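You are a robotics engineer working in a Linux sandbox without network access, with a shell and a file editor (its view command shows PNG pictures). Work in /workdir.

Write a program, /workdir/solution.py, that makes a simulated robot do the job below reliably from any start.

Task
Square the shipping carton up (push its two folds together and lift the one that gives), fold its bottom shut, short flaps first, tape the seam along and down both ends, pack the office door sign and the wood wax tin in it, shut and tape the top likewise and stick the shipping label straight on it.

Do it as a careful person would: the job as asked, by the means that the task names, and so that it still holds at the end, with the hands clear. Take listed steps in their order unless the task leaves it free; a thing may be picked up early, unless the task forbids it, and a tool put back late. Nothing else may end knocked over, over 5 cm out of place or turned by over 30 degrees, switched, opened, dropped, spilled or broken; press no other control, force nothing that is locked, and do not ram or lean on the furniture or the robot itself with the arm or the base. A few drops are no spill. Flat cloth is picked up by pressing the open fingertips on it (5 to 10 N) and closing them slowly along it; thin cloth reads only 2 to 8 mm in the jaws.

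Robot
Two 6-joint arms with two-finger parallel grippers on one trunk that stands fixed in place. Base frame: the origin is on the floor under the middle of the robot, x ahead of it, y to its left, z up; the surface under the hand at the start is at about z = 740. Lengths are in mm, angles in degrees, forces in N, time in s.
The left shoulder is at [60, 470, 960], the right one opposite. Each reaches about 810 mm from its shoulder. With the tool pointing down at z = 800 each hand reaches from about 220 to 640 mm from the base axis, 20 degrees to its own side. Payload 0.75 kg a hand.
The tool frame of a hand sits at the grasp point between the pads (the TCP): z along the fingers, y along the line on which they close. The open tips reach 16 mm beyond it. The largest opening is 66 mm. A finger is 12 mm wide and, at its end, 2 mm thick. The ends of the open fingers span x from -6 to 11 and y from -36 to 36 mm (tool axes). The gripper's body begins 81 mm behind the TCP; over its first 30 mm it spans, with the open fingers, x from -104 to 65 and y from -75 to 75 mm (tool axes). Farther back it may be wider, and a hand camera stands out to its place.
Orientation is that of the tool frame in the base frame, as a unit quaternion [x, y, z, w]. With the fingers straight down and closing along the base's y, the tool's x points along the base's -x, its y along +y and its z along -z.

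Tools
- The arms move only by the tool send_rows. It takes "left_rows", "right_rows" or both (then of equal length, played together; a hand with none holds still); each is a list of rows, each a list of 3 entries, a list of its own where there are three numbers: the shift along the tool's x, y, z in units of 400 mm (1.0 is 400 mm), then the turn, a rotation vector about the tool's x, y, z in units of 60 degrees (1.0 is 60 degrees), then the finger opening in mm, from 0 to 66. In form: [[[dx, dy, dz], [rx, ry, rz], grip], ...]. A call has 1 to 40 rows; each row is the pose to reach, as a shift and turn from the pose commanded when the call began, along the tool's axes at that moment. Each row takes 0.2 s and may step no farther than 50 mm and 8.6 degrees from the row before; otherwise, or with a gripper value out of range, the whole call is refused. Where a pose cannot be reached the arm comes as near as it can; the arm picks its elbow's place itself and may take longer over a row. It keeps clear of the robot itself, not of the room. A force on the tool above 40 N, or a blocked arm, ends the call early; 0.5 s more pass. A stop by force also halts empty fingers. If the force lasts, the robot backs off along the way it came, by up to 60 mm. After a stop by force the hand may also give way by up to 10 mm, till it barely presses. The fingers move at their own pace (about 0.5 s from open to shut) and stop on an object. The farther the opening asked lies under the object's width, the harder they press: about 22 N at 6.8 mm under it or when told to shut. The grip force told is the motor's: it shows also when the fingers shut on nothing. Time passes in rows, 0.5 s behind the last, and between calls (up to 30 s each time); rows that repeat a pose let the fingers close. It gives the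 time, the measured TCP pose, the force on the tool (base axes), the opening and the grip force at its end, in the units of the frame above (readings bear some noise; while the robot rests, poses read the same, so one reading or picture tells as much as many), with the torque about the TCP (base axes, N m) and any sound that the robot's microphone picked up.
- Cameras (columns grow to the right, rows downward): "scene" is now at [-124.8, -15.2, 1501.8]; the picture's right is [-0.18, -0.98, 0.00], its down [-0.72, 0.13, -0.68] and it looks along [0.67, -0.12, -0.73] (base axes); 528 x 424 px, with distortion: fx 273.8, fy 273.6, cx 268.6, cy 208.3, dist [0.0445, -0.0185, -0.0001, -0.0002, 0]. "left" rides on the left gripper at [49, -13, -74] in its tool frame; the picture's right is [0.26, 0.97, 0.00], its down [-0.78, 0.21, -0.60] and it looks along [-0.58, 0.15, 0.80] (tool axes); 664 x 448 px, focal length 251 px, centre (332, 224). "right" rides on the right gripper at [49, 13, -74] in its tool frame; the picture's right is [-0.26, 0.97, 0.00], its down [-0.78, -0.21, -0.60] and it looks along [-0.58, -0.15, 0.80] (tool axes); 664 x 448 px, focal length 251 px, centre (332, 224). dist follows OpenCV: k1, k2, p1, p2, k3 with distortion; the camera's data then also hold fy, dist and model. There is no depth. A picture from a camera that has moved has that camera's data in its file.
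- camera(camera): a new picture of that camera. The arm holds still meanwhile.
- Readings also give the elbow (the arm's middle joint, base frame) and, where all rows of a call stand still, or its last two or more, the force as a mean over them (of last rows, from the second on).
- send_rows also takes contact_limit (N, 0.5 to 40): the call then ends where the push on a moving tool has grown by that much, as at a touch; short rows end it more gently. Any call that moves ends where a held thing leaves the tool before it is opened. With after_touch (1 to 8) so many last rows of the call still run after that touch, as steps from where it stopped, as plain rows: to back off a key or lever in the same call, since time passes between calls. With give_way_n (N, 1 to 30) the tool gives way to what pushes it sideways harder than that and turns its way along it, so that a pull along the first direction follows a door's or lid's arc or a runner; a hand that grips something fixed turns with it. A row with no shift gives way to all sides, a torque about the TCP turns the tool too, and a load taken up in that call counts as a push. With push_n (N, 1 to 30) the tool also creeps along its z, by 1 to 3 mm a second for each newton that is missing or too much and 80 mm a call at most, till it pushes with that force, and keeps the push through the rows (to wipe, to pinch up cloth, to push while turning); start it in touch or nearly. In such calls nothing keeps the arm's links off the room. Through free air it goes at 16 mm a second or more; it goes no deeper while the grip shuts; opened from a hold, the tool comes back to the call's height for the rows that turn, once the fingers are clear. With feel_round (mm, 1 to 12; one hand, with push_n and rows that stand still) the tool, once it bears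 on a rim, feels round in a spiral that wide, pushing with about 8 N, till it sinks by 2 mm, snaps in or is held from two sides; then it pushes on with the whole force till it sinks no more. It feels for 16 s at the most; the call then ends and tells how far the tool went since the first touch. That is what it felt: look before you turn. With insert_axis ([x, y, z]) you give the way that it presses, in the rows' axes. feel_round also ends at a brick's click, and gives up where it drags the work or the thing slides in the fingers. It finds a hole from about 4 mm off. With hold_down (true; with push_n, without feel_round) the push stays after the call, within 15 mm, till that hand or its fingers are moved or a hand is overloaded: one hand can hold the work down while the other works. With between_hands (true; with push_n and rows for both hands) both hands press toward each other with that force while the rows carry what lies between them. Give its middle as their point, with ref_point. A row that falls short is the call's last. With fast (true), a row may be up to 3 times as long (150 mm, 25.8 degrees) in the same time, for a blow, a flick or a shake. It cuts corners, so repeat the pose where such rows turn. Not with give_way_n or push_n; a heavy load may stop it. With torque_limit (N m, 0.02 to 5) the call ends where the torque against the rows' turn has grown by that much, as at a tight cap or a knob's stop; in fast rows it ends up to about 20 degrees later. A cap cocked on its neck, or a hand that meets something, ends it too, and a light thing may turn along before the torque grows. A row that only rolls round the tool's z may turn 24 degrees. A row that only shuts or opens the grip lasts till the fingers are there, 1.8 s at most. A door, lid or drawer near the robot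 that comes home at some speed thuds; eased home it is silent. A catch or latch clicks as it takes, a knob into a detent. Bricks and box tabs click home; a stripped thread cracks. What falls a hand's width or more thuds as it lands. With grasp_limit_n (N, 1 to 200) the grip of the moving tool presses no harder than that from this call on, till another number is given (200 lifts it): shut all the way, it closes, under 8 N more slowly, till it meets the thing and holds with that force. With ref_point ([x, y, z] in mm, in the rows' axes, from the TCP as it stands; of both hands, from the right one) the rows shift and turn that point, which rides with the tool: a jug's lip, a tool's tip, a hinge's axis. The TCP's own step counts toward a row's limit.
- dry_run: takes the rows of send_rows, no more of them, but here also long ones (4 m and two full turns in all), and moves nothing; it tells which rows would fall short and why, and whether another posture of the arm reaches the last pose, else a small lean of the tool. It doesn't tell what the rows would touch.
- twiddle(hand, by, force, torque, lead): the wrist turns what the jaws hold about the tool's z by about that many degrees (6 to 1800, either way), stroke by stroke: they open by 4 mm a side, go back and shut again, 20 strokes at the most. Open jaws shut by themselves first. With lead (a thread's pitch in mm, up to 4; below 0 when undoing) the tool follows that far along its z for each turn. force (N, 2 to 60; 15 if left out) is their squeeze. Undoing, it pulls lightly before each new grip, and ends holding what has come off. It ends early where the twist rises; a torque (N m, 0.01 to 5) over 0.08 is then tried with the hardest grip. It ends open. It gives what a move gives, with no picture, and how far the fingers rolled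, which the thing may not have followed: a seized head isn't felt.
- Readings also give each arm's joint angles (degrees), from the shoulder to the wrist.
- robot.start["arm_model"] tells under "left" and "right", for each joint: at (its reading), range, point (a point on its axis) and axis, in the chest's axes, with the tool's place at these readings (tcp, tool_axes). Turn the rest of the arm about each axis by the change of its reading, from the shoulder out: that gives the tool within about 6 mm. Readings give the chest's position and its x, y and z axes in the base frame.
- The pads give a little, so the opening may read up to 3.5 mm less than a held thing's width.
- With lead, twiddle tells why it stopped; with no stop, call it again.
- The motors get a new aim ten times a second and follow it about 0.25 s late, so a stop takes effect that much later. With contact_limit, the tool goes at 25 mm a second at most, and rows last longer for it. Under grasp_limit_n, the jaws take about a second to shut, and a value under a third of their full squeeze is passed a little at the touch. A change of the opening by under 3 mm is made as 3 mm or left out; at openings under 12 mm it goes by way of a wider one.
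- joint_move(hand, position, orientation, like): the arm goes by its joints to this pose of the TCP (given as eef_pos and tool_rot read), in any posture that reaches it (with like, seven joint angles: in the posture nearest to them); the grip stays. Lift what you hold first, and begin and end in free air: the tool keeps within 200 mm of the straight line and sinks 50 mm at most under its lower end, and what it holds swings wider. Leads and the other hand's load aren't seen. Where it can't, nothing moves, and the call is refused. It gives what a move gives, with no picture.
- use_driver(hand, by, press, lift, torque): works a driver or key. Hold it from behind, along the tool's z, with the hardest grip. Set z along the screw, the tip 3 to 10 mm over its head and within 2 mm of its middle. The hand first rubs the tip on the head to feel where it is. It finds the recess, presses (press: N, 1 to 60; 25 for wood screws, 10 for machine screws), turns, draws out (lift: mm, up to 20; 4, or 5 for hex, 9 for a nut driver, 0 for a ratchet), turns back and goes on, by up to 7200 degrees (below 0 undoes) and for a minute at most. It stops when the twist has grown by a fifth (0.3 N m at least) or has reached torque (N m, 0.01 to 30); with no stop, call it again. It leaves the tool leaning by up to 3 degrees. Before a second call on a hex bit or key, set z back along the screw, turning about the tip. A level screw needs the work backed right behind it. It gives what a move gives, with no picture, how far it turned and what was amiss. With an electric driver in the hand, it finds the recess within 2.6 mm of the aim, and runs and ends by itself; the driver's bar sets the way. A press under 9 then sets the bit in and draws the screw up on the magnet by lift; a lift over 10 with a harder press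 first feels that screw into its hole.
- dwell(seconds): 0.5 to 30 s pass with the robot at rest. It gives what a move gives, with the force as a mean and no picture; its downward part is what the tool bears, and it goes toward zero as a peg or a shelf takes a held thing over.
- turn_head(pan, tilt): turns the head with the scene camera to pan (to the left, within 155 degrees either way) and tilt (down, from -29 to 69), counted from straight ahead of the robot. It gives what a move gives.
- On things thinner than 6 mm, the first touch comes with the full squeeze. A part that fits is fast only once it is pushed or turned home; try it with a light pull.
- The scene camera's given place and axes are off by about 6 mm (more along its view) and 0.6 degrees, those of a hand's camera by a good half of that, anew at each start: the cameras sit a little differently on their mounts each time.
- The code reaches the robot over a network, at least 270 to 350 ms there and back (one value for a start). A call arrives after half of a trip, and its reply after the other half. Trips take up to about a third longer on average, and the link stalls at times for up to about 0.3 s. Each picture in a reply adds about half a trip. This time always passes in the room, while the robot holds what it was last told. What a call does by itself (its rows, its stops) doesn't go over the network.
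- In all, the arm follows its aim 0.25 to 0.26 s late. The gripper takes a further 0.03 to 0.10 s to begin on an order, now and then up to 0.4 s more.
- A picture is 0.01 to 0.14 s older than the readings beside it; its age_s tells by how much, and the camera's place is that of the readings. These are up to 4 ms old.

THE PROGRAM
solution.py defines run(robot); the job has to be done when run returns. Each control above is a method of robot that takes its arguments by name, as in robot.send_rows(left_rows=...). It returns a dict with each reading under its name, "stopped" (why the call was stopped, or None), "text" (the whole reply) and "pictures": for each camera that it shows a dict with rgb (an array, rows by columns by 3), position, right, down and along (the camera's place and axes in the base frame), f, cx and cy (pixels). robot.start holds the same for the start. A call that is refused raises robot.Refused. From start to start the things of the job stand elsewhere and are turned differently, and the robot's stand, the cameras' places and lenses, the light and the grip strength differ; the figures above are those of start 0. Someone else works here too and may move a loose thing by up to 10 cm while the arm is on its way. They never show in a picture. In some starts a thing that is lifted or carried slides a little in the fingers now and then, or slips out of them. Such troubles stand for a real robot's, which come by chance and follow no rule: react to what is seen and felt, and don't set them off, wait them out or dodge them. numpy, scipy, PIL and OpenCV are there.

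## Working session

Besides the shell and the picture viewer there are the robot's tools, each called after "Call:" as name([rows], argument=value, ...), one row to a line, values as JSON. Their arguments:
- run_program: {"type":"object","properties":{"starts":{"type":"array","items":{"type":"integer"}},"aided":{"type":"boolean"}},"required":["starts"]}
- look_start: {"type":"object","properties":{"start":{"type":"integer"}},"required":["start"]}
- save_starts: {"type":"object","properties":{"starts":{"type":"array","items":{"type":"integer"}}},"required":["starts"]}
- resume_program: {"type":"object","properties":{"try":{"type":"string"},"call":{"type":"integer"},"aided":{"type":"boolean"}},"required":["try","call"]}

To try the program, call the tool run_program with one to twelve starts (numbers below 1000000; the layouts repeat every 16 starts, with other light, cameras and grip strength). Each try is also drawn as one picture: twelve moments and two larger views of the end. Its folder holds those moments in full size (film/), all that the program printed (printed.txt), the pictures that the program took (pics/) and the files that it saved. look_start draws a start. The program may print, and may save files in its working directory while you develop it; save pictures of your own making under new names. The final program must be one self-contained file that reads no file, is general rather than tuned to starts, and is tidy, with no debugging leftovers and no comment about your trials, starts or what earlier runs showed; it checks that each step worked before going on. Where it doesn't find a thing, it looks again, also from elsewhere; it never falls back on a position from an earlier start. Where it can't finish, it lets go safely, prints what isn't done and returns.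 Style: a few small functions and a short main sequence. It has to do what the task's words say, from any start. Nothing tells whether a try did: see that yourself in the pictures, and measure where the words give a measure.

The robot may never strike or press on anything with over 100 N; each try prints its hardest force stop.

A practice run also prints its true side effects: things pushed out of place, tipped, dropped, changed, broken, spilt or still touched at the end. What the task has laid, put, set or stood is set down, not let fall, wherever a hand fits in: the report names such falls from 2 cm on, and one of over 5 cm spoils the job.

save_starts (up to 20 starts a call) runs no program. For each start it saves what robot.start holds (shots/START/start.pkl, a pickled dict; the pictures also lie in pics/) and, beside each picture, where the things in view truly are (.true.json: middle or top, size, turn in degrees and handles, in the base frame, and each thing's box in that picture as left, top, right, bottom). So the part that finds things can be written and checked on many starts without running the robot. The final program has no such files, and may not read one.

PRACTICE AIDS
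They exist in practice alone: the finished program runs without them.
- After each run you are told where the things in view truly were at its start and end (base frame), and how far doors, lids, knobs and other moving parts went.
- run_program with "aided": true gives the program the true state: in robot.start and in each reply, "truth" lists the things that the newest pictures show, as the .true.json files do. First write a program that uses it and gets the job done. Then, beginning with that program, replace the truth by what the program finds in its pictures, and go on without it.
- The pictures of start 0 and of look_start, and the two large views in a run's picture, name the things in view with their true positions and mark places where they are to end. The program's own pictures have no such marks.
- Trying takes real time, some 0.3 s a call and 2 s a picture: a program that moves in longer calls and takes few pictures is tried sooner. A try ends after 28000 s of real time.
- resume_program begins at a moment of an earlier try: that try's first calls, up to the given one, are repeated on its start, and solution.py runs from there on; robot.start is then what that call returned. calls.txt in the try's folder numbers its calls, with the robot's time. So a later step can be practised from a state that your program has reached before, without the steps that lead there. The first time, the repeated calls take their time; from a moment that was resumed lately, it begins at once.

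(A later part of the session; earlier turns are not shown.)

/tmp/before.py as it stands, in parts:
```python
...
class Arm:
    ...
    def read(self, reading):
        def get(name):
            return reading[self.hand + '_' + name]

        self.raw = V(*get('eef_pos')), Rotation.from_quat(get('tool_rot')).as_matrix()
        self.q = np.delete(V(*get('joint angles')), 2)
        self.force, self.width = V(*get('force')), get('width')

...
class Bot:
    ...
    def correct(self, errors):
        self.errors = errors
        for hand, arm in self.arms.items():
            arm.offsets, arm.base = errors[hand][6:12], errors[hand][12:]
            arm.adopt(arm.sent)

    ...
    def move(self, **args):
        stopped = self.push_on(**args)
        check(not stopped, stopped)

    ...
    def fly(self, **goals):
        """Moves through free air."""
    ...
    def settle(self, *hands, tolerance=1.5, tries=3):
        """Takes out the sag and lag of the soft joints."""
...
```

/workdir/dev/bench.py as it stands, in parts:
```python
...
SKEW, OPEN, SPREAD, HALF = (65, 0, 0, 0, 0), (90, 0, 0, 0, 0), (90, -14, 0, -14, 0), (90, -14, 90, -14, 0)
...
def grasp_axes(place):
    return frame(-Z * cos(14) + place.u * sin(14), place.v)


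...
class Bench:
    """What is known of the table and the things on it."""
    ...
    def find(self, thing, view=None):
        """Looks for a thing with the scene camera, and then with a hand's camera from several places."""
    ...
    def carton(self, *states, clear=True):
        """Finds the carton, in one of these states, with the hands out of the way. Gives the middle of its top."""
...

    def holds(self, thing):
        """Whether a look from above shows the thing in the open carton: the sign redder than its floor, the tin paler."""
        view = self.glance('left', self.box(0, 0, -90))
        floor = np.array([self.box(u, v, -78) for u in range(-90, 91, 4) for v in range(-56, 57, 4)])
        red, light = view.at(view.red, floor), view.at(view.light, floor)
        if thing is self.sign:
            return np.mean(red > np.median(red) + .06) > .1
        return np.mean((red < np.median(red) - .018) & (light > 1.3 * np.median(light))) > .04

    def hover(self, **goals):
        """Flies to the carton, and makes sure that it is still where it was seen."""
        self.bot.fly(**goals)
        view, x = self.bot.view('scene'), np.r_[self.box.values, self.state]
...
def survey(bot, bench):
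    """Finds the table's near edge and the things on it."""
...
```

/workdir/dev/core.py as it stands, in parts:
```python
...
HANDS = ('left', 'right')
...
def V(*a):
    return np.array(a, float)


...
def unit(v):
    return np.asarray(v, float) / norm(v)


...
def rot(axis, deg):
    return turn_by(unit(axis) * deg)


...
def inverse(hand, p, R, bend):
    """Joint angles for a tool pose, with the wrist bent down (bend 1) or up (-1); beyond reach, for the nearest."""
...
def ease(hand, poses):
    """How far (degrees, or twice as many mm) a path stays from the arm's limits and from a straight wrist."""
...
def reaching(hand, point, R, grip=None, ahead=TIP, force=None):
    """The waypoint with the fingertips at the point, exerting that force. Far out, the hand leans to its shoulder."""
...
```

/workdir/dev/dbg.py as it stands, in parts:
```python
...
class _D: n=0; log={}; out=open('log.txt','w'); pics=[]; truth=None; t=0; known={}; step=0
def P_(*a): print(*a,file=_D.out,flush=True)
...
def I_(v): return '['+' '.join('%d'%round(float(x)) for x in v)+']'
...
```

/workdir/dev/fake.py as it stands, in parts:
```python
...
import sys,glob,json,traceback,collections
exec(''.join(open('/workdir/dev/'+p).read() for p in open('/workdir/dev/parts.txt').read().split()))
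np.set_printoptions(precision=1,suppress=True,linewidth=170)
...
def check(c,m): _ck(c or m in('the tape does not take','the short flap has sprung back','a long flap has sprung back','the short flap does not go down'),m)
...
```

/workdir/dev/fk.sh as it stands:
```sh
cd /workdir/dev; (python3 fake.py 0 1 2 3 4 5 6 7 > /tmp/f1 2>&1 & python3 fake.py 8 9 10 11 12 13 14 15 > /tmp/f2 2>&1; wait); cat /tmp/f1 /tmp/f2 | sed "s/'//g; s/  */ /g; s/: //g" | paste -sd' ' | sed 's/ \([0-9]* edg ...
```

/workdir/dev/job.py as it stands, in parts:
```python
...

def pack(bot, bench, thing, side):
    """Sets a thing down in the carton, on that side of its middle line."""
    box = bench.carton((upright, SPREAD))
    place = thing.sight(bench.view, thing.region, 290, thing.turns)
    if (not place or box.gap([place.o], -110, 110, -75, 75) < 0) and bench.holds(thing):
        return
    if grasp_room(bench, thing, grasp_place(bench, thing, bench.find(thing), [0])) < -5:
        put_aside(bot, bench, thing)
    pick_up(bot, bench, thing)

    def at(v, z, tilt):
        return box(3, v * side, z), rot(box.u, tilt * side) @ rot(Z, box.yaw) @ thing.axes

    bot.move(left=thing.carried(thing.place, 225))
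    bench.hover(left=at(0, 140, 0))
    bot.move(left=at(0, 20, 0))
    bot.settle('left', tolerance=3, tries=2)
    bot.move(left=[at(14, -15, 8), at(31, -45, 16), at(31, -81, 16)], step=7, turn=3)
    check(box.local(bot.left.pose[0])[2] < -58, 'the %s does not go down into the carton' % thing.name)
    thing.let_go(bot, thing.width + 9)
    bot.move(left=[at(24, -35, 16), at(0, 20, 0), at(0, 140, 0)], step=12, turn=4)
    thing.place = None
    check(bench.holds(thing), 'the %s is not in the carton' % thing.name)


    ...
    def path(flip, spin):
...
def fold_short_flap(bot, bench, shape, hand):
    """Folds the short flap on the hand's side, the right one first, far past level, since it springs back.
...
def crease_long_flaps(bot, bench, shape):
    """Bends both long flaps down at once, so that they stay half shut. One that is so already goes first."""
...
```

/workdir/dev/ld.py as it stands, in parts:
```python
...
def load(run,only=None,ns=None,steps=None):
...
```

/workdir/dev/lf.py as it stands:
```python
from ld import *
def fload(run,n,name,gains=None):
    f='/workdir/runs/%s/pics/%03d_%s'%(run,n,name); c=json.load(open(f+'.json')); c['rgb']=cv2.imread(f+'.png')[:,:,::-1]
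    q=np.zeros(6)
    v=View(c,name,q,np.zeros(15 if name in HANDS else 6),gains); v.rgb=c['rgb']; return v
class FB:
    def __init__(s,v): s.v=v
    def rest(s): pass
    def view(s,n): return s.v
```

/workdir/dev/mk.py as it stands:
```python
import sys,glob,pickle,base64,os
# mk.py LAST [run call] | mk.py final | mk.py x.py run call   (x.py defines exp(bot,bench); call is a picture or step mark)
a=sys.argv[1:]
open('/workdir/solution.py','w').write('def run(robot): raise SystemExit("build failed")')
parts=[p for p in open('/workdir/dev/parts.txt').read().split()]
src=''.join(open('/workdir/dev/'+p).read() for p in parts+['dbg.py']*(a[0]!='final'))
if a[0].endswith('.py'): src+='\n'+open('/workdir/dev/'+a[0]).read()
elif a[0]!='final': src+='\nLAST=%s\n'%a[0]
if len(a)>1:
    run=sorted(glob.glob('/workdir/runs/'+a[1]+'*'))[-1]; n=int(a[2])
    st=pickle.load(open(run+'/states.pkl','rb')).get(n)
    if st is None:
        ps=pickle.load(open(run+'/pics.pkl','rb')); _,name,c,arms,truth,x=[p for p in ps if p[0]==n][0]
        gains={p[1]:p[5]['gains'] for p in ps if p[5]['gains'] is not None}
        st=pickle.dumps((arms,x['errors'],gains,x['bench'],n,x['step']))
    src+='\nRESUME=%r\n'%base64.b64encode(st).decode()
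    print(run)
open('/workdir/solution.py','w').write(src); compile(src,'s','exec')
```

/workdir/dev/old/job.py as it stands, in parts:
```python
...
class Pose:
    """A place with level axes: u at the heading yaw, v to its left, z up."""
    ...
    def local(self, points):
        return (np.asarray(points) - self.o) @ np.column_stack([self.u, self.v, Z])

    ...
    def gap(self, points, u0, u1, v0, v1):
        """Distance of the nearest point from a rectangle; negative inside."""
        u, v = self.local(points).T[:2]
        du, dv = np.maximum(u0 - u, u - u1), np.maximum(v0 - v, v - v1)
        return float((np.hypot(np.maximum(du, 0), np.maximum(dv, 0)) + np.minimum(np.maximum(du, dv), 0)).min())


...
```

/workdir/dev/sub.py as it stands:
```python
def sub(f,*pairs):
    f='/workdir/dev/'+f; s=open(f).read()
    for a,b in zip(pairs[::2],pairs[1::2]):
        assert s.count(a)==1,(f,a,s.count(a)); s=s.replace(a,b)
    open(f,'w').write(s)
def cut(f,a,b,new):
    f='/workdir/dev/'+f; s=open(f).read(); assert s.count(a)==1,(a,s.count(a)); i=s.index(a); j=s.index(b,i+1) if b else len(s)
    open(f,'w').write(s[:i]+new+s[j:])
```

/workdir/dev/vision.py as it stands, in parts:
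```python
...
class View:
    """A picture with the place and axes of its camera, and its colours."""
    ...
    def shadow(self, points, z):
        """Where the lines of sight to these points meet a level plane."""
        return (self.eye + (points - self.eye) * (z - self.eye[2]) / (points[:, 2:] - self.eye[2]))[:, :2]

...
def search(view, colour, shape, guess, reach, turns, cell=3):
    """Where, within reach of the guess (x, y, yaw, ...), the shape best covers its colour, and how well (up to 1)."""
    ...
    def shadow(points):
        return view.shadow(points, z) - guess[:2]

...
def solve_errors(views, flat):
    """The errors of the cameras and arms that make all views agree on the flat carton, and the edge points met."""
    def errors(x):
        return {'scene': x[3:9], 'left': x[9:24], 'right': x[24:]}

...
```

View /tmp/m.png

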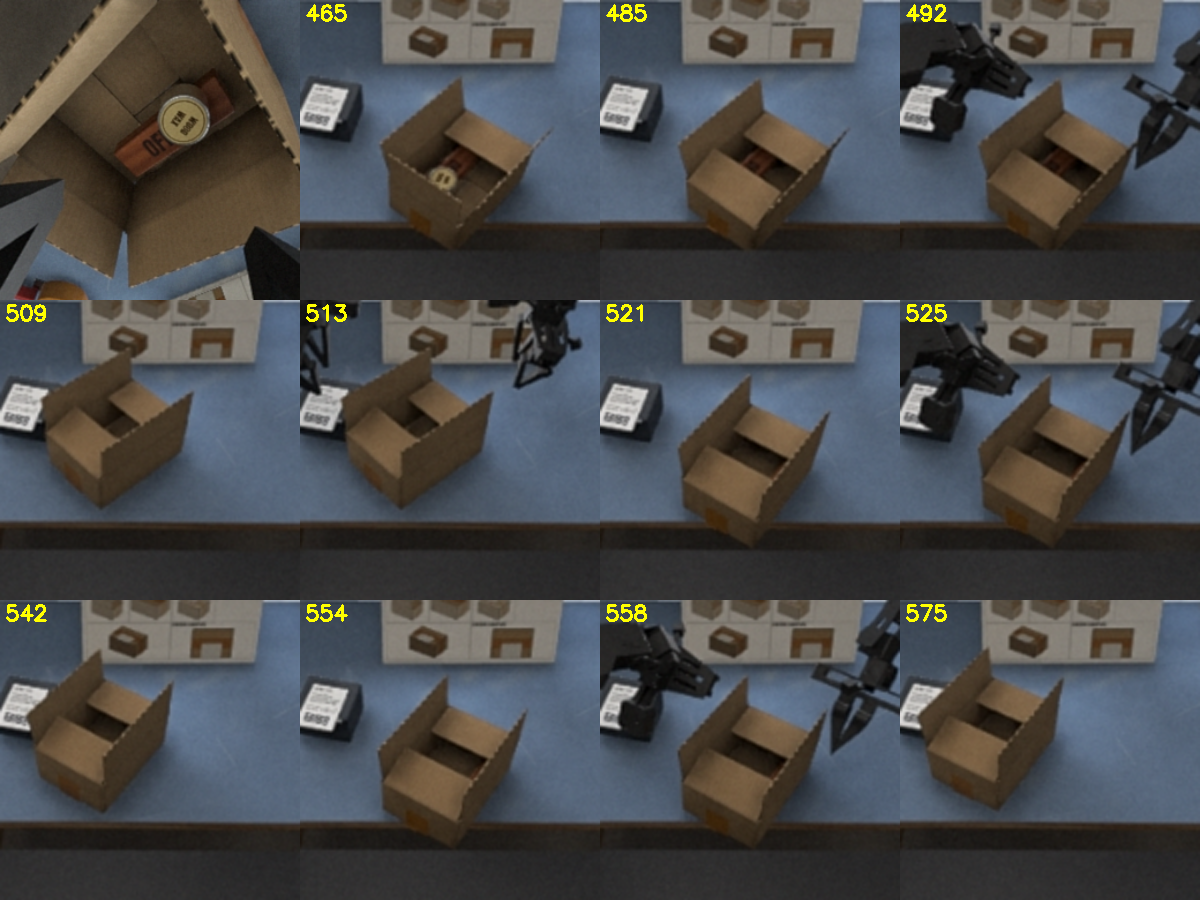

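View /tmp/m2.png

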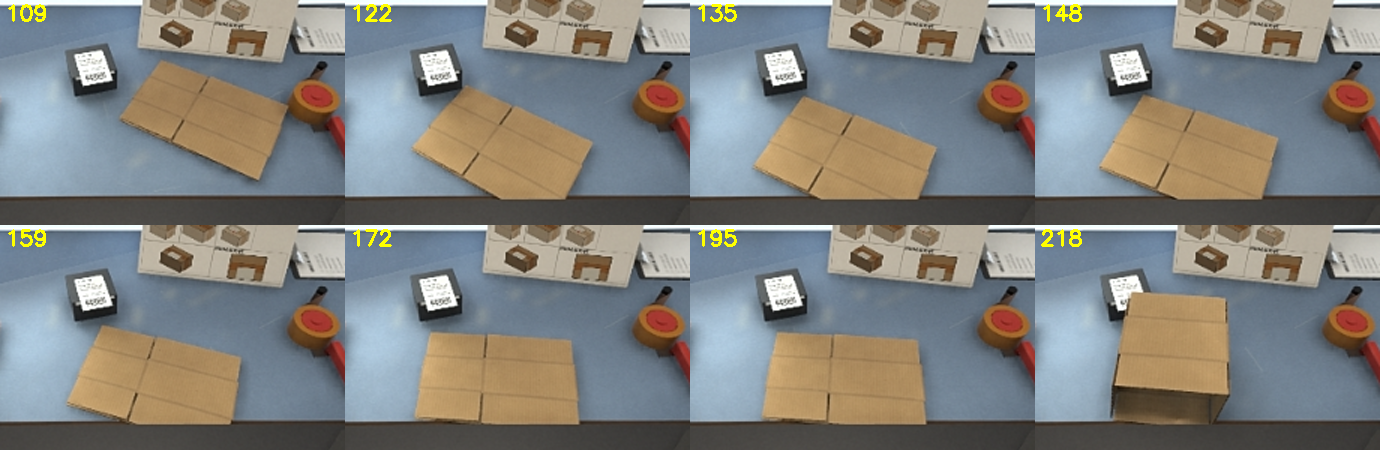

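```bash
cd /workdir/dev; cat > /tmp/e.py <<'E'
import sys; sys.path.insert(0,'/workdir/dev')
from sub import sub
sub('bench.py','''    def holds(self, thing):
        """Whether a look from above shows the thing in the open carton: the sign redder than its floor, the tin paler."""''','''    def packed(self, thing):
        """The thing's place, if a look from above shows it in the open carton: the sign redder than the floor, the tin paler.

        The place is reckoned for a tin that lies on the sign.
        """''',
'''        if thing is self.sign:
            return np.mean(red > np.median(red) + .06) > .1
        return np.mean((red < np.median(red) - .018) & (light > 1.3 * np.median(light))) > .04
''','''        if thing is self.sign:
            shows, least = red > np.median(red) + .06, .1
        else:
            shows, least = (red < np.median(red) - .018) & (light > 1.3 * np.median(light)), .035
        if shows.mean() > least:
            return Pose(*np.median(view.shadow(floor[shows], self.box.o[2] - 50), 0), self.box.yaw)
''')
f=[p for p in ('bench.py','job.py') if 'def pack(' in open(p).read()][0]
sub(f,'''def pack(bot, bench, thing, side):''','''def centre_tin(bot, box, place):
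    """Drags the tin away from the carton's ends, where it blocks a short flap if it has fallen onto the sign."""
    def at(u, v, z):
        return reaching('left', box(u, v, z), rot(box.u, v / 2) @ rot(box.v, -u / 3) @ grasp_axes(box), 0)

    u, v, _ = box.local(place.o)
    if abs(u) > 15:
        bot.fly(left=at(0, 0, 140))
        bot.move(left=at(0, 0, 10))
        bot.settle('left', tolerance=3, tries=2)
        bot.move(left=[at(u, v, -35), at(u, v, -58), at(-8 * np.sign(u), v, -58), at(0, v, -35)], step=6, turn=3)
        bot.move(left=[at(0, 0, 10), at(0, 0, 140)], step=12)


def pack(bot, bench, thing, side):''','''    if (not place or box.gap([place.o], -110, 110, -75, 75) < 0) and bench.holds(thing):
        return
''','''    fallen_in = (not place or box.gap([place.o], -110, 110, -75, 75) < 0) and bench.packed(thing)
    if fallen_in:
        if thing is bench.tin:
            centre_tin(bot, box, fallen_in)
        return
''','[2] < -58,','[2] < -48,','check(bench.holds(thing)','check(bench.packed(thing)')
E
python3 /tmp/e.py; grep -n "holds" bench.py job.py dbg.py fake.py | cut -c1-120; cat > recal.py <<'E'
from lf import *
import base64
run=sys.argv[1]
CAMP={'left':V(49,-13,-74),'right':V(49,13,-74)}
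def camaxes(h):
    s=1 if h=='left' else -1
    a=unit(V(-.58,.15*s,.8)); r=unit(V(.26*s,.97,0)); r=unit(r-a*(r@a)); return np.column_stack([r,np.cross(a,r),a])
def lv(n,name,errors,gains):
    f='/workdir/runs/%s/pics/%03d_%s'%(run,n,name); c=json.load(open(f+'.json')); c['rgb']=cv2.imread(f+'.png')[:,:,::-1]; q=None
    if name in HANDS:
        R=np.column_stack([c[w] for w in ('right','down','along')])@camaxes(name).T; u,_,vt=np.linalg.svd(R); R=u@vt
        q=inverse(name,V(*c['position'])-R@CAMP[name],R,1)
    v=View(c,name,q,errors[name],gains.get(name)); gains[name]=v.gains; return v
L=[(int(os.path.basename(f)[:3]),os.path.basename(f)[4:-4]) for f in sorted(glob.glob('/workdir/runs/%s/pics/*.png'%run))]
L=[l for l in L if l[0]>0]; sc=[i for i,l in enumerate(L) if l[1]=='scene']
err={'scene': np.zeros(6), 'left': np.zeros(15), 'right': np.zeros(15)}; gains={}
vs=[lv(n,name,err,gains) for n,name in L[:sc[1]+1]][sc[0]:]
m,flat=search(vs[0], 'card', flat_carton, V(450, -120, -90), 280, range(-70, 71, 4))
err,counts=solve_errors(vs,flat); print(counts)
b=Bench(FB(lv(L[sc[2]][0],'scene',err,gains))); survey(b.bot,b); print(b.edge,b.gun.place.values)
open('/tmp/cal.txt','w').write('CAL=%r\n'%base64.b64encode(pickle.dumps((err,gains,b.edge,b.site.values,b.taping_site.values))).decode())
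b.box=b.site; b.bot=FB(lv(431,'scene',err,gains)); b.carton((upright,SPREAD)); print(b.box.values)
b.glance=lambda *a: lv(433,'left',err,gains); p=b.packed(b.tin); print(b.box.local(p.o))
for u,v in ((-45,30),(-80,40),(80,40),(60,-30),(0,0)): print(u,v,ease('left',[reaching('left', b.box(u, v, -58), rot(b.box.u, v / 2) @ rot(b.box.v, -u / 3) @ grasp_axes(b.box), 0)]), (rot(b.box.v, -u / 3) @ grasp_axes(b.box))[:,2]@b.box.u)
E
python3 recal.py 096_start83; sed -n 428,433p ../runs/096_start83/calls.txt; cat /tmp/cal.txt > xtin.py; cat >> xtin.py <<'E'
def ts(tag):
    P_('  TIN',tag,[(x['name'][-14:],I_(_D.bench.box.local(V(*x['centre']))),x.get('now'),x.get('tilt')) for x in _D.truth or [] if 'tin' in x['name'] or 'sign' in x['name'] or 'top flap' in x['name']])
def exp(bot,bench):
    err,bot.gains,bench.edge,s,t=_pk.loads(_b64.b64decode(CAL)); bot.correct(err); bench.site,bench.taping_site=Pose(*s),Pose(*t); bench.box=bench.site; _D.step=13
    bench.find(bench.gun); bench.find(bench.label)
    pack(bot,bench,bench.tin,-1); p=bench.packed(bench.tin); P_('SEEN',p and bench.box.local(p.o)); ts('after')
    if STAGE:
        for h in 'right','left': fold_short_flap(bot,bench,upright,h); ts(h)
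        crease_long_flaps(bot,bench,upright); ts('creased')
LAST=0; STAGE=1
E
python3 mk.py xtin.py
```

```text
bench.py:42:        """The hand's pose that holds it that far above a place."""
job.py:382:    the other hand holds the opposite flap. The second one is pushed near the long flap that the other hand h
job.py:779:    """Lays the label's far end on the carton, and holds it there while the left hand draws its finger off th
dbg.py:62:_hd=Bench.holds
dbg.py:63:def holds(self,thing):
dbg.py:67:Bench.holds=holds
fake.py:62:Bench.holds=lambda s,t:(s.glance("left",s.box(0,0,-90)),True)[1]; Thing.sight=lambda s,*a:s.place; Bench.tape
[103, 89, 86, 152, 65, 131, 55, 110, 74, 142, 72, 134, 134, 108, 117, 148, 107, 103]
284.0 [ 495.7 -561.4   14.7]
[360.8 -28.2 -95. ]
[ -29.4   14.4 -107. ]
-45 30 21.60952118614933 -0.017452406437283522
-80 40 19.921340024735485 -0.21927862418790325
80 40 10.529346694561479 0.6516572288214553
60 -30 15.7341502553422 0.5591929034707469
0 0 20.179369850196636 0.2419218955996677
428 1102.0 s send_rows
429 1104.3 s send_rows
430 1104.7 s camera
431 1105.6 s camera
432 1111.7 s send_rows
433 1117.4 s send_rows
```

```bash
cd /workdir/dev; sed -n 60,68p dbg.py | cut -c1-200; sed -i '62,67d' dbg.py; sed -i 's/Bench.holds=lambda s,t:(s.glance("left",s.box(0,0,-90)),True)\[1\]/Bench.packed=lambda s,t:(s.glance("left",s.box(0,0,-90)),s.box)[1]/' fake.py; sed -n 400,440p ../runs/096_start83/calls.txt | awk '{printf "%s %s %s; ", $1,$2,substr($4,1,4)}'; python3 mk.py xtin.py
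```

```text
    r=_tp(self); P_('   TAPED',r,I_(100*np.minimum(e[:,22],e[:,30])),'mid',I_([(np.arange(-52,53,2)[k].mean() if k.any() else 99) for k in m[[0,3,7,11,14,16]]])); return r
Bench.taped=taped
_hd=Bench.holds
def holds(self,thing):
    g=self.glance; vs=[]; self.glance=lambda *a:(vs.append(g(*a)),vs[0])[1]
    r=_hd(self,thing); del self.glance; floor=np.array([self.box(u,v,-78) for u in range(-90,91,4) for v in range(-56,57,4)])
    P_('   HOLDS',thing.name,r,['%.3f'%vs[0].at(vs[0].colours[c][1],floor).mean() for c in('wood','lid')]); return r
Bench.holds=holds
def _pv(p): return None if p is None else (*p.values,p.o[2])
400 1015.1 send; 401 1015.5 came; 402 1024.8 send; 403 1028.2 send; 404 1028.6 came; 405 1030.7 send; 406 1031.8 send; 407 1032.9 send; 408 1039.4 send; 409 1042.9 send; 410 1048.4 send; 411 1049.5 send; 412 1050.0 came; 413 1056.0 send; 414 1058.2 send; 415 1058.7 came; 416 1060.4 send; 417 1061.5 send; 418 1062.5 send; 419 1064.5 send; 420 1072.6 send; 421 1075.3 send; 422 1077.4 send; 423 1079.8 send; 424 1089.7 dwel; 425 1093.1 send; 426 1094.8 send; 427 1096.4 send; 428 1102.0 send; 429 1104.3 send; 430 1104.7 came; 431 1105.6 came; 432 1111.7 send; 433 1117.4 send; 434 1119.5 send; 435 1119.8 came; 436 1121.6 send; 437 1122.7 send; 438 1123.7 send; 439 1125.6 send; 440 1130.9 send; 
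```

Call:
resume_program(try="096_start83", call=397, aided=true)

```text
start 83: the program ran to its end; ended at 1238 s after 85 calls; force stops 0; side effects: none; picture: runs/097_start83/film.png
truly, at the start (base frame, mm): office door sign middle [368.0, 7.0, 752.0], turned 87.0 degrees; shipping carton inside top [450.0, -217.0, 818.0], turned -81.0 degrees; wood wax tin middle [475.0, -27.0, 753.0], turned -56.0 degrees; shipping label middle [505.0, 170.0, 815.0], turned -102.0 degrees; shipping carton left bottom flap middle [404.0, -189.0, 748.0], turned to 0.0 degrees (shut 90.0, open 0.0); shipping carton front bottom flap middle [406.0, -224.0, 742.0], turned to 0.0 degrees (shut 90.0, open 0.0); shipping carton left wall middle [488.0, -175.0, 748.0], turned to 2.0 degrees (shut 90.0, open 0.0); shipping carton back bottom flap middle [430.0, -372.0, 751.0], turned to 0.0 degrees (shut 90.0, open 0.0); shipping carton left top flap middle [572.0, -161.0, 748.0], turned to 0.0 degrees (shut 90.0, open 0.0); shipping carton back wall middle [518.0, -358.0, 751.0], turned to 178.0 degrees (shut 90.0, open 0.0); shipping carton front top flap middle [581.0, -195.0, 742.0], turned to 0.0 degrees (shut 90.0, open 0.0); label feeder middle [530.0, 164.0, 777.0], turned -102.0 degrees; shipping carton back top flap middle [605.0, -343.0, 751.0], turned to 0.0 degrees (shut 90.0, open 0.0)
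truly, at the end (base frame, mm): shipping carton middle [313.0, -162.0, 792.0], turned 149.0 degrees; office door sign middle [371.0, -69.0, 759.0], turned 149.0 degrees; shipping carton inside top [352.0, -96.0, 748.0], turned 149.0 degrees; wood wax tin middle [356.0, -81.0, 784.0], turned -13.0 degrees; shipping label middle [505.0, 170.0, 815.0], turned -102.0 degrees; shipping carton front top flap middle [328.0, -136.0, 866.0], turned to 52.3 degrees (shut 90.0, open 0.0); red tape gun middle [494.0, -563.0, 769.0], turned 17.0 degrees
truly, parts that move: shipping carton left bottom flap turns from 90 (shut) to 0 (open) degrees: 0 at the start, -1.3 to 146.8 on the way, 89.7 at the end; shipping carton front bottom flap turns from 90 (shut) to 0 (open) degrees: 0 at the start, -33.8 to 90.3 on the way, 90 at the end; shipping carton left wall turns from 90 (shut) to 0 (open) degrees: 2 at the start, 2 to 135 on the way, 87.4 at the end; shipping carton back bottom flap turns from 90 (shut) to 0 (open) degrees: 0 at the start, -33.8 to 90.3 on the way, 90 at the end; shipping carton left top flap turns from 90 (shut) to 0 (open) degrees: 0 at the start, 0 to 149.5 on the way, 90.1 at the end; shipping carton back wall turns from 90 (shut) to 0 (open) degrees: 178 at the start, 45 to 178 on the way, 92.6 at the end; shipping carton front top flap turns from 90 (shut) to 0 (open) degrees: 0 at the start, -36.6 to 90.3 on the way, 52.3 at the end; shipping carton back top flap turns from 90 (shut) to 0 (open) degrees: 0 at the start, -32.2 to 89.6 on the way, 51.1 at the end
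step 13 1237s
```

```bash
cd /workdir; grep "TIN\|SEEN\|centre_tin\|STOP\|!" runs/097_start83/log.txt | cut -c1-330; cd dev; python3 - <<'E'
from sub import sub
sub('bench.py','''        """The thing's place, if a look from above shows it in the open carton: the sign redder than the floor, the tin paler.

        The place is reckoned for a tin that lies on the sign.
        """''','''        """The thing's place, if a look from above shows it in the open carton.

        The sign is redder than the floor there, and the tin paler. The place holds for a tin that lies on the sign.
        """''')
E
python3 mk.py final; cd ..; awk 'length>125' solution.py; diff dev/old/solution_096.py solution.py; timeout 200 sh dev/fk.sh 2>&1 | cut -c1-110; python3 dev/mk.py final
```

```text
#9 1018s centre_tin L[358 -23 989] e[-3 1 -13] F[-4 7 -2] w0  Btf=-15 C[279 -25 792] y85 t90 ftf=-17 lw=88
#10 1020s centre_tin L[359 -24 867] e[-2 0 -6] F[0 -1 2] w0  Btf=-15 C[279 -25 792] y85 t90 ftf=-17 lw=88
#11 1021s centre_tin L[359 -24 867] e[-2 0 -6] F[1 -1 1] w0  Btf=-15 C[279 -25 792] y85 t90 ftf=-17 lw=88
#12 1022s centre_tin L[360 -22 866] e[-2 3 -6] F[-2 2 0] w0  Btf=-15 C[279 -25 792] y85 t90 ftf=-17 lw=88
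#13 1028s centre_tin L[375 -18 811] e[1 8 -16] F[0 0 -2] w0  Btf=-15 C[279 -25 792] y85 t90 ftf=-17 lw=88
#14 1032s centre_tin L[362 -24 1000] e[2 0 -2] F[-4 7 -2] w0  Btf=-15 C[279 -25 792] y85 t90 ftf=-17 lw=88
SEEN [  -4.2    9.9 -107. ]
  TIN after [('fice door sign', '[7 27 -88]', None, 0), ('wood wax tin', '[0 8 -63]', None, 0), ('right top flap', '[-111 -5 30]', 0.1, None), ('front top flap', '[4 -94 33]', -16.9, None), (' back top flap', '[-1 81 33]', -14.6, None), (' left top flap', '[113 -6 30]', 0.0, None)]
  TIN right [('fice door sign', '[6 30 -88]', None, 0), ('wood wax tin', '[0 11 -63]', None, 0), ('front top flap', '[3 -87 34]', -12.9, None)]
  TIN left [('fice door sign', '[7 30 -88]', None, 0), ('wood wax tin', '[0 11 -63]', None, 0), ('front top flap', '[3 -88 34]', -12.4, None)]
  TIN creased [('fice door sign', '[6 31 -88]', None, 0), ('wood wax tin', '[-1 13 -63]', None, 0), ('front top flap', '[2 -49 19]', 52.3, None)]
912,913c912,916
<     def holds(self, thing):
<         """Whether a look from above shows the thing in the open carton: the sign redder than its floor, the tin paler."""
---
>     def packed(self, thing):
>         """The thing's place, if a look from above shows it in the open carton.
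> 
>         The sign is redder than the floor there, and the tin paler. The place holds for a tin that lies on the sign.
>         """
918,919c921,925
<             return np.mean(red > np.median(red) + .06) > .1
<         return np.mean((red < np.median(red) - .018) & (light > 1.3 * np.median(light))) > .04
---
>             shows, least = red > np.median(red) + .06, .1
>         else:
>             shows, least = (red < np.median(red) - .018) & (light > 1.3 * np.median(light)), .035
>         if shows.mean() > least:
>             return Pose(*np.median(view.shadow(floor[shows], self.box.o[2] - 50), 0), self.box.yaw)
1047a1054,1067
> def centre_tin(bot, box, place):
>     """Drags the tin away from the carton's ends, where it blocks a short flap if it has fallen onto the sign."""
>     def at(u, v, z):
>         return reaching('left', box(u, v, z), rot(box.u, v / 2) @ rot(box.v, -u / 3) @ grasp_axes(box), 0)
> 
>     u, v, _ = box.local(place.o)
>     if abs(u) > 15:
>         bot.fly(left=at(0, 0, 140))
>         bot.move(left=at(0, 0, 10))
>         bot.settle('left', tolerance=3, tries=2)
>         bot.move(left=[at(u, v, -35), at(u, v, -58), at(-8 * np.sign(u), v, -58), at(0, v, -35)], step=6, turn=3)
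>         bot.move(left=[at(0, 0, 10), at(0, 0, 140)], step=12)
> 
> 
1052c1072,1075
<     if (not place or box.gap([place.o], -110, 110, -75, 75) < 0) and bench.holds(thing):
---
>     fallen_in = (not place or box.gap([place.o], -110, 110, -75, 75) < 0) and bench.packed(thing)
>     if fallen_in:
>         if thing is bench.tin:
>             centre_tin(bot, box, fallen_in)
1066c1089
<     check(box.local(bot.left.pose[0])[2] < -58, 'the %s does not go down into the carton' % thing.name)
---
>     check(box.local(bot.left.pose[0])[2] < -48, 'the %s does not go down into the carton' % thing.name)
1070c1093
<     check(bench.holds(thing), 'the %s is not in the carton' % thing.name)
---
>     check(bench.packed(thing), 'the %s is not in the carton' % thing.name)
0 edge 236.0  1285s set_down:l=3(straight@757)
1 edge 244.0  1275s set_down:l=3(straight@757)
2 edge 226.0  1293s set_down:l=3(straight@757)
3 edge 274.0  1286s pick_up:l=4(q1+@761) set_down:l=3(straight@758)
4 edge 236.0  1278s set_down:l=3(straight@758)
5 edge 272.0  1288s set_down:l=3(straight@757)
6 edge 320.0  TROUBLE make room the door sign is not where it was put  1295s set_down:l=3(straight@757)
7 edge 234.0  1279s set_down:l=3(straight@757)
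8 edge 288.0  1268s set_down:l=3(straight@757) take_gun:r=4(straight@792)
9 edge 226.0  1277s set_down:l=3(straight@758)
10 edge 298.0  1285s set_down:l=3(straight@758)
11 edge 230.0  1252s 
12 edge 232.0  1275s set_down:l=3(straight@758)
13 edge 328.0  1281s set_down:l=3(straight@757) hold_aside:l=3(q1+@812)
14 edge 222.0  1284s set_down:l=3(straight@758)
15 edge 224.0  1279s set_down:l=3(straight@757)
```

```bash
cd /workdir; ls -la solution.py; diff solution.py dev/old/solution_096.py; python3 -c "import ast;ast.parse(open('solution.py').read());print('ok')"; wc -l solution.py
```

```text
-rw-r--r-- 1 agent agent 84111 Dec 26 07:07 solution.py
912,916c912,913
<     def packed(self, thing):
<         """The thing's place, if a look from above shows it in the open carton.
< 
<         The sign is redder than the floor there, and the tin paler. The place holds for a tin that lies on the sign.
<         """
---
>     def holds(self, thing):
>         """Whether a look from above shows the thing in the open carton: the sign redder than its floor, the tin paler."""
921,925c918,919
<             shows, least = red > np.median(red) + .06, .1
<         else:
<             shows, least = (red < np.median(red) - .018) & (light > 1.3 * np.median(light)), .035
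<         if shows.mean() > least:
<             return Pose(*np.median(view.shadow(floor[shows], self.box.o[2] - 50), 0), self.box.yaw)
---
>             return np.mean(red > np.median(red) + .06) > .1
>         return np.mean((red < np.median(red) - .018) & (light > 1.3 * np.median(light))) > .04
1054,1067d1047
< def centre_tin(bot, box, place):
<     """Drags the tin away from the carton's ends, where it blocks a short flap if it has fallen onto the sign."""
<     def at(u, v, z):
<         return reaching('left', box(u, v, z), rot(box.u, v / 2) @ rot(box.v, -u / 3) @ grasp_axes(box), 0)
< 
<     u, v, _ = box.local(place.o)
<     if abs(u) > 15:
<         bot.fly(left=at(0, 0, 140))
<         bot.move(left=at(0, 0, 10))
<         bot.settle('left', tolerance=3, tries=2)
<         bot.move(left=[at(u, v, -35), at(u, v, -58), at(-8 * np.sign(u), v, -58), at(0, v, -35)], step=6, turn=3)
<         bot.move(left=[at(0, 0, 10), at(0, 0, 140)], step=12)
< 
< 
1072,1075c1052
<     fallen_in = (not place or box.gap([place.o], -110, 110, -75, 75) < 0) and bench.packed(thing)
<     if fallen_in:
<         if thing is bench.tin:
<             centre_tin(bot, box, fallen_in)
---
>     if (not place or box.gap([place.o], -110, 110, -75, 75) < 0) and bench.holds(thing):
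1089c1066
<     check(box.local(bot.left.pose[0])[2] < -48, 'the %s does not go down into the carton' % thing.name)
---
>     check(box.local(bot.left.pose[0])[2] < -58, 'the %s does not go down into the carton' % thing.name)
1093c1070
<     check(bench.packed(thing), 'the %s is not in the carton' % thing.name)
---
>     check(bench.holds(thing), 'the %s is not in the carton' % thing.name)
ok
1877 solution.py
```

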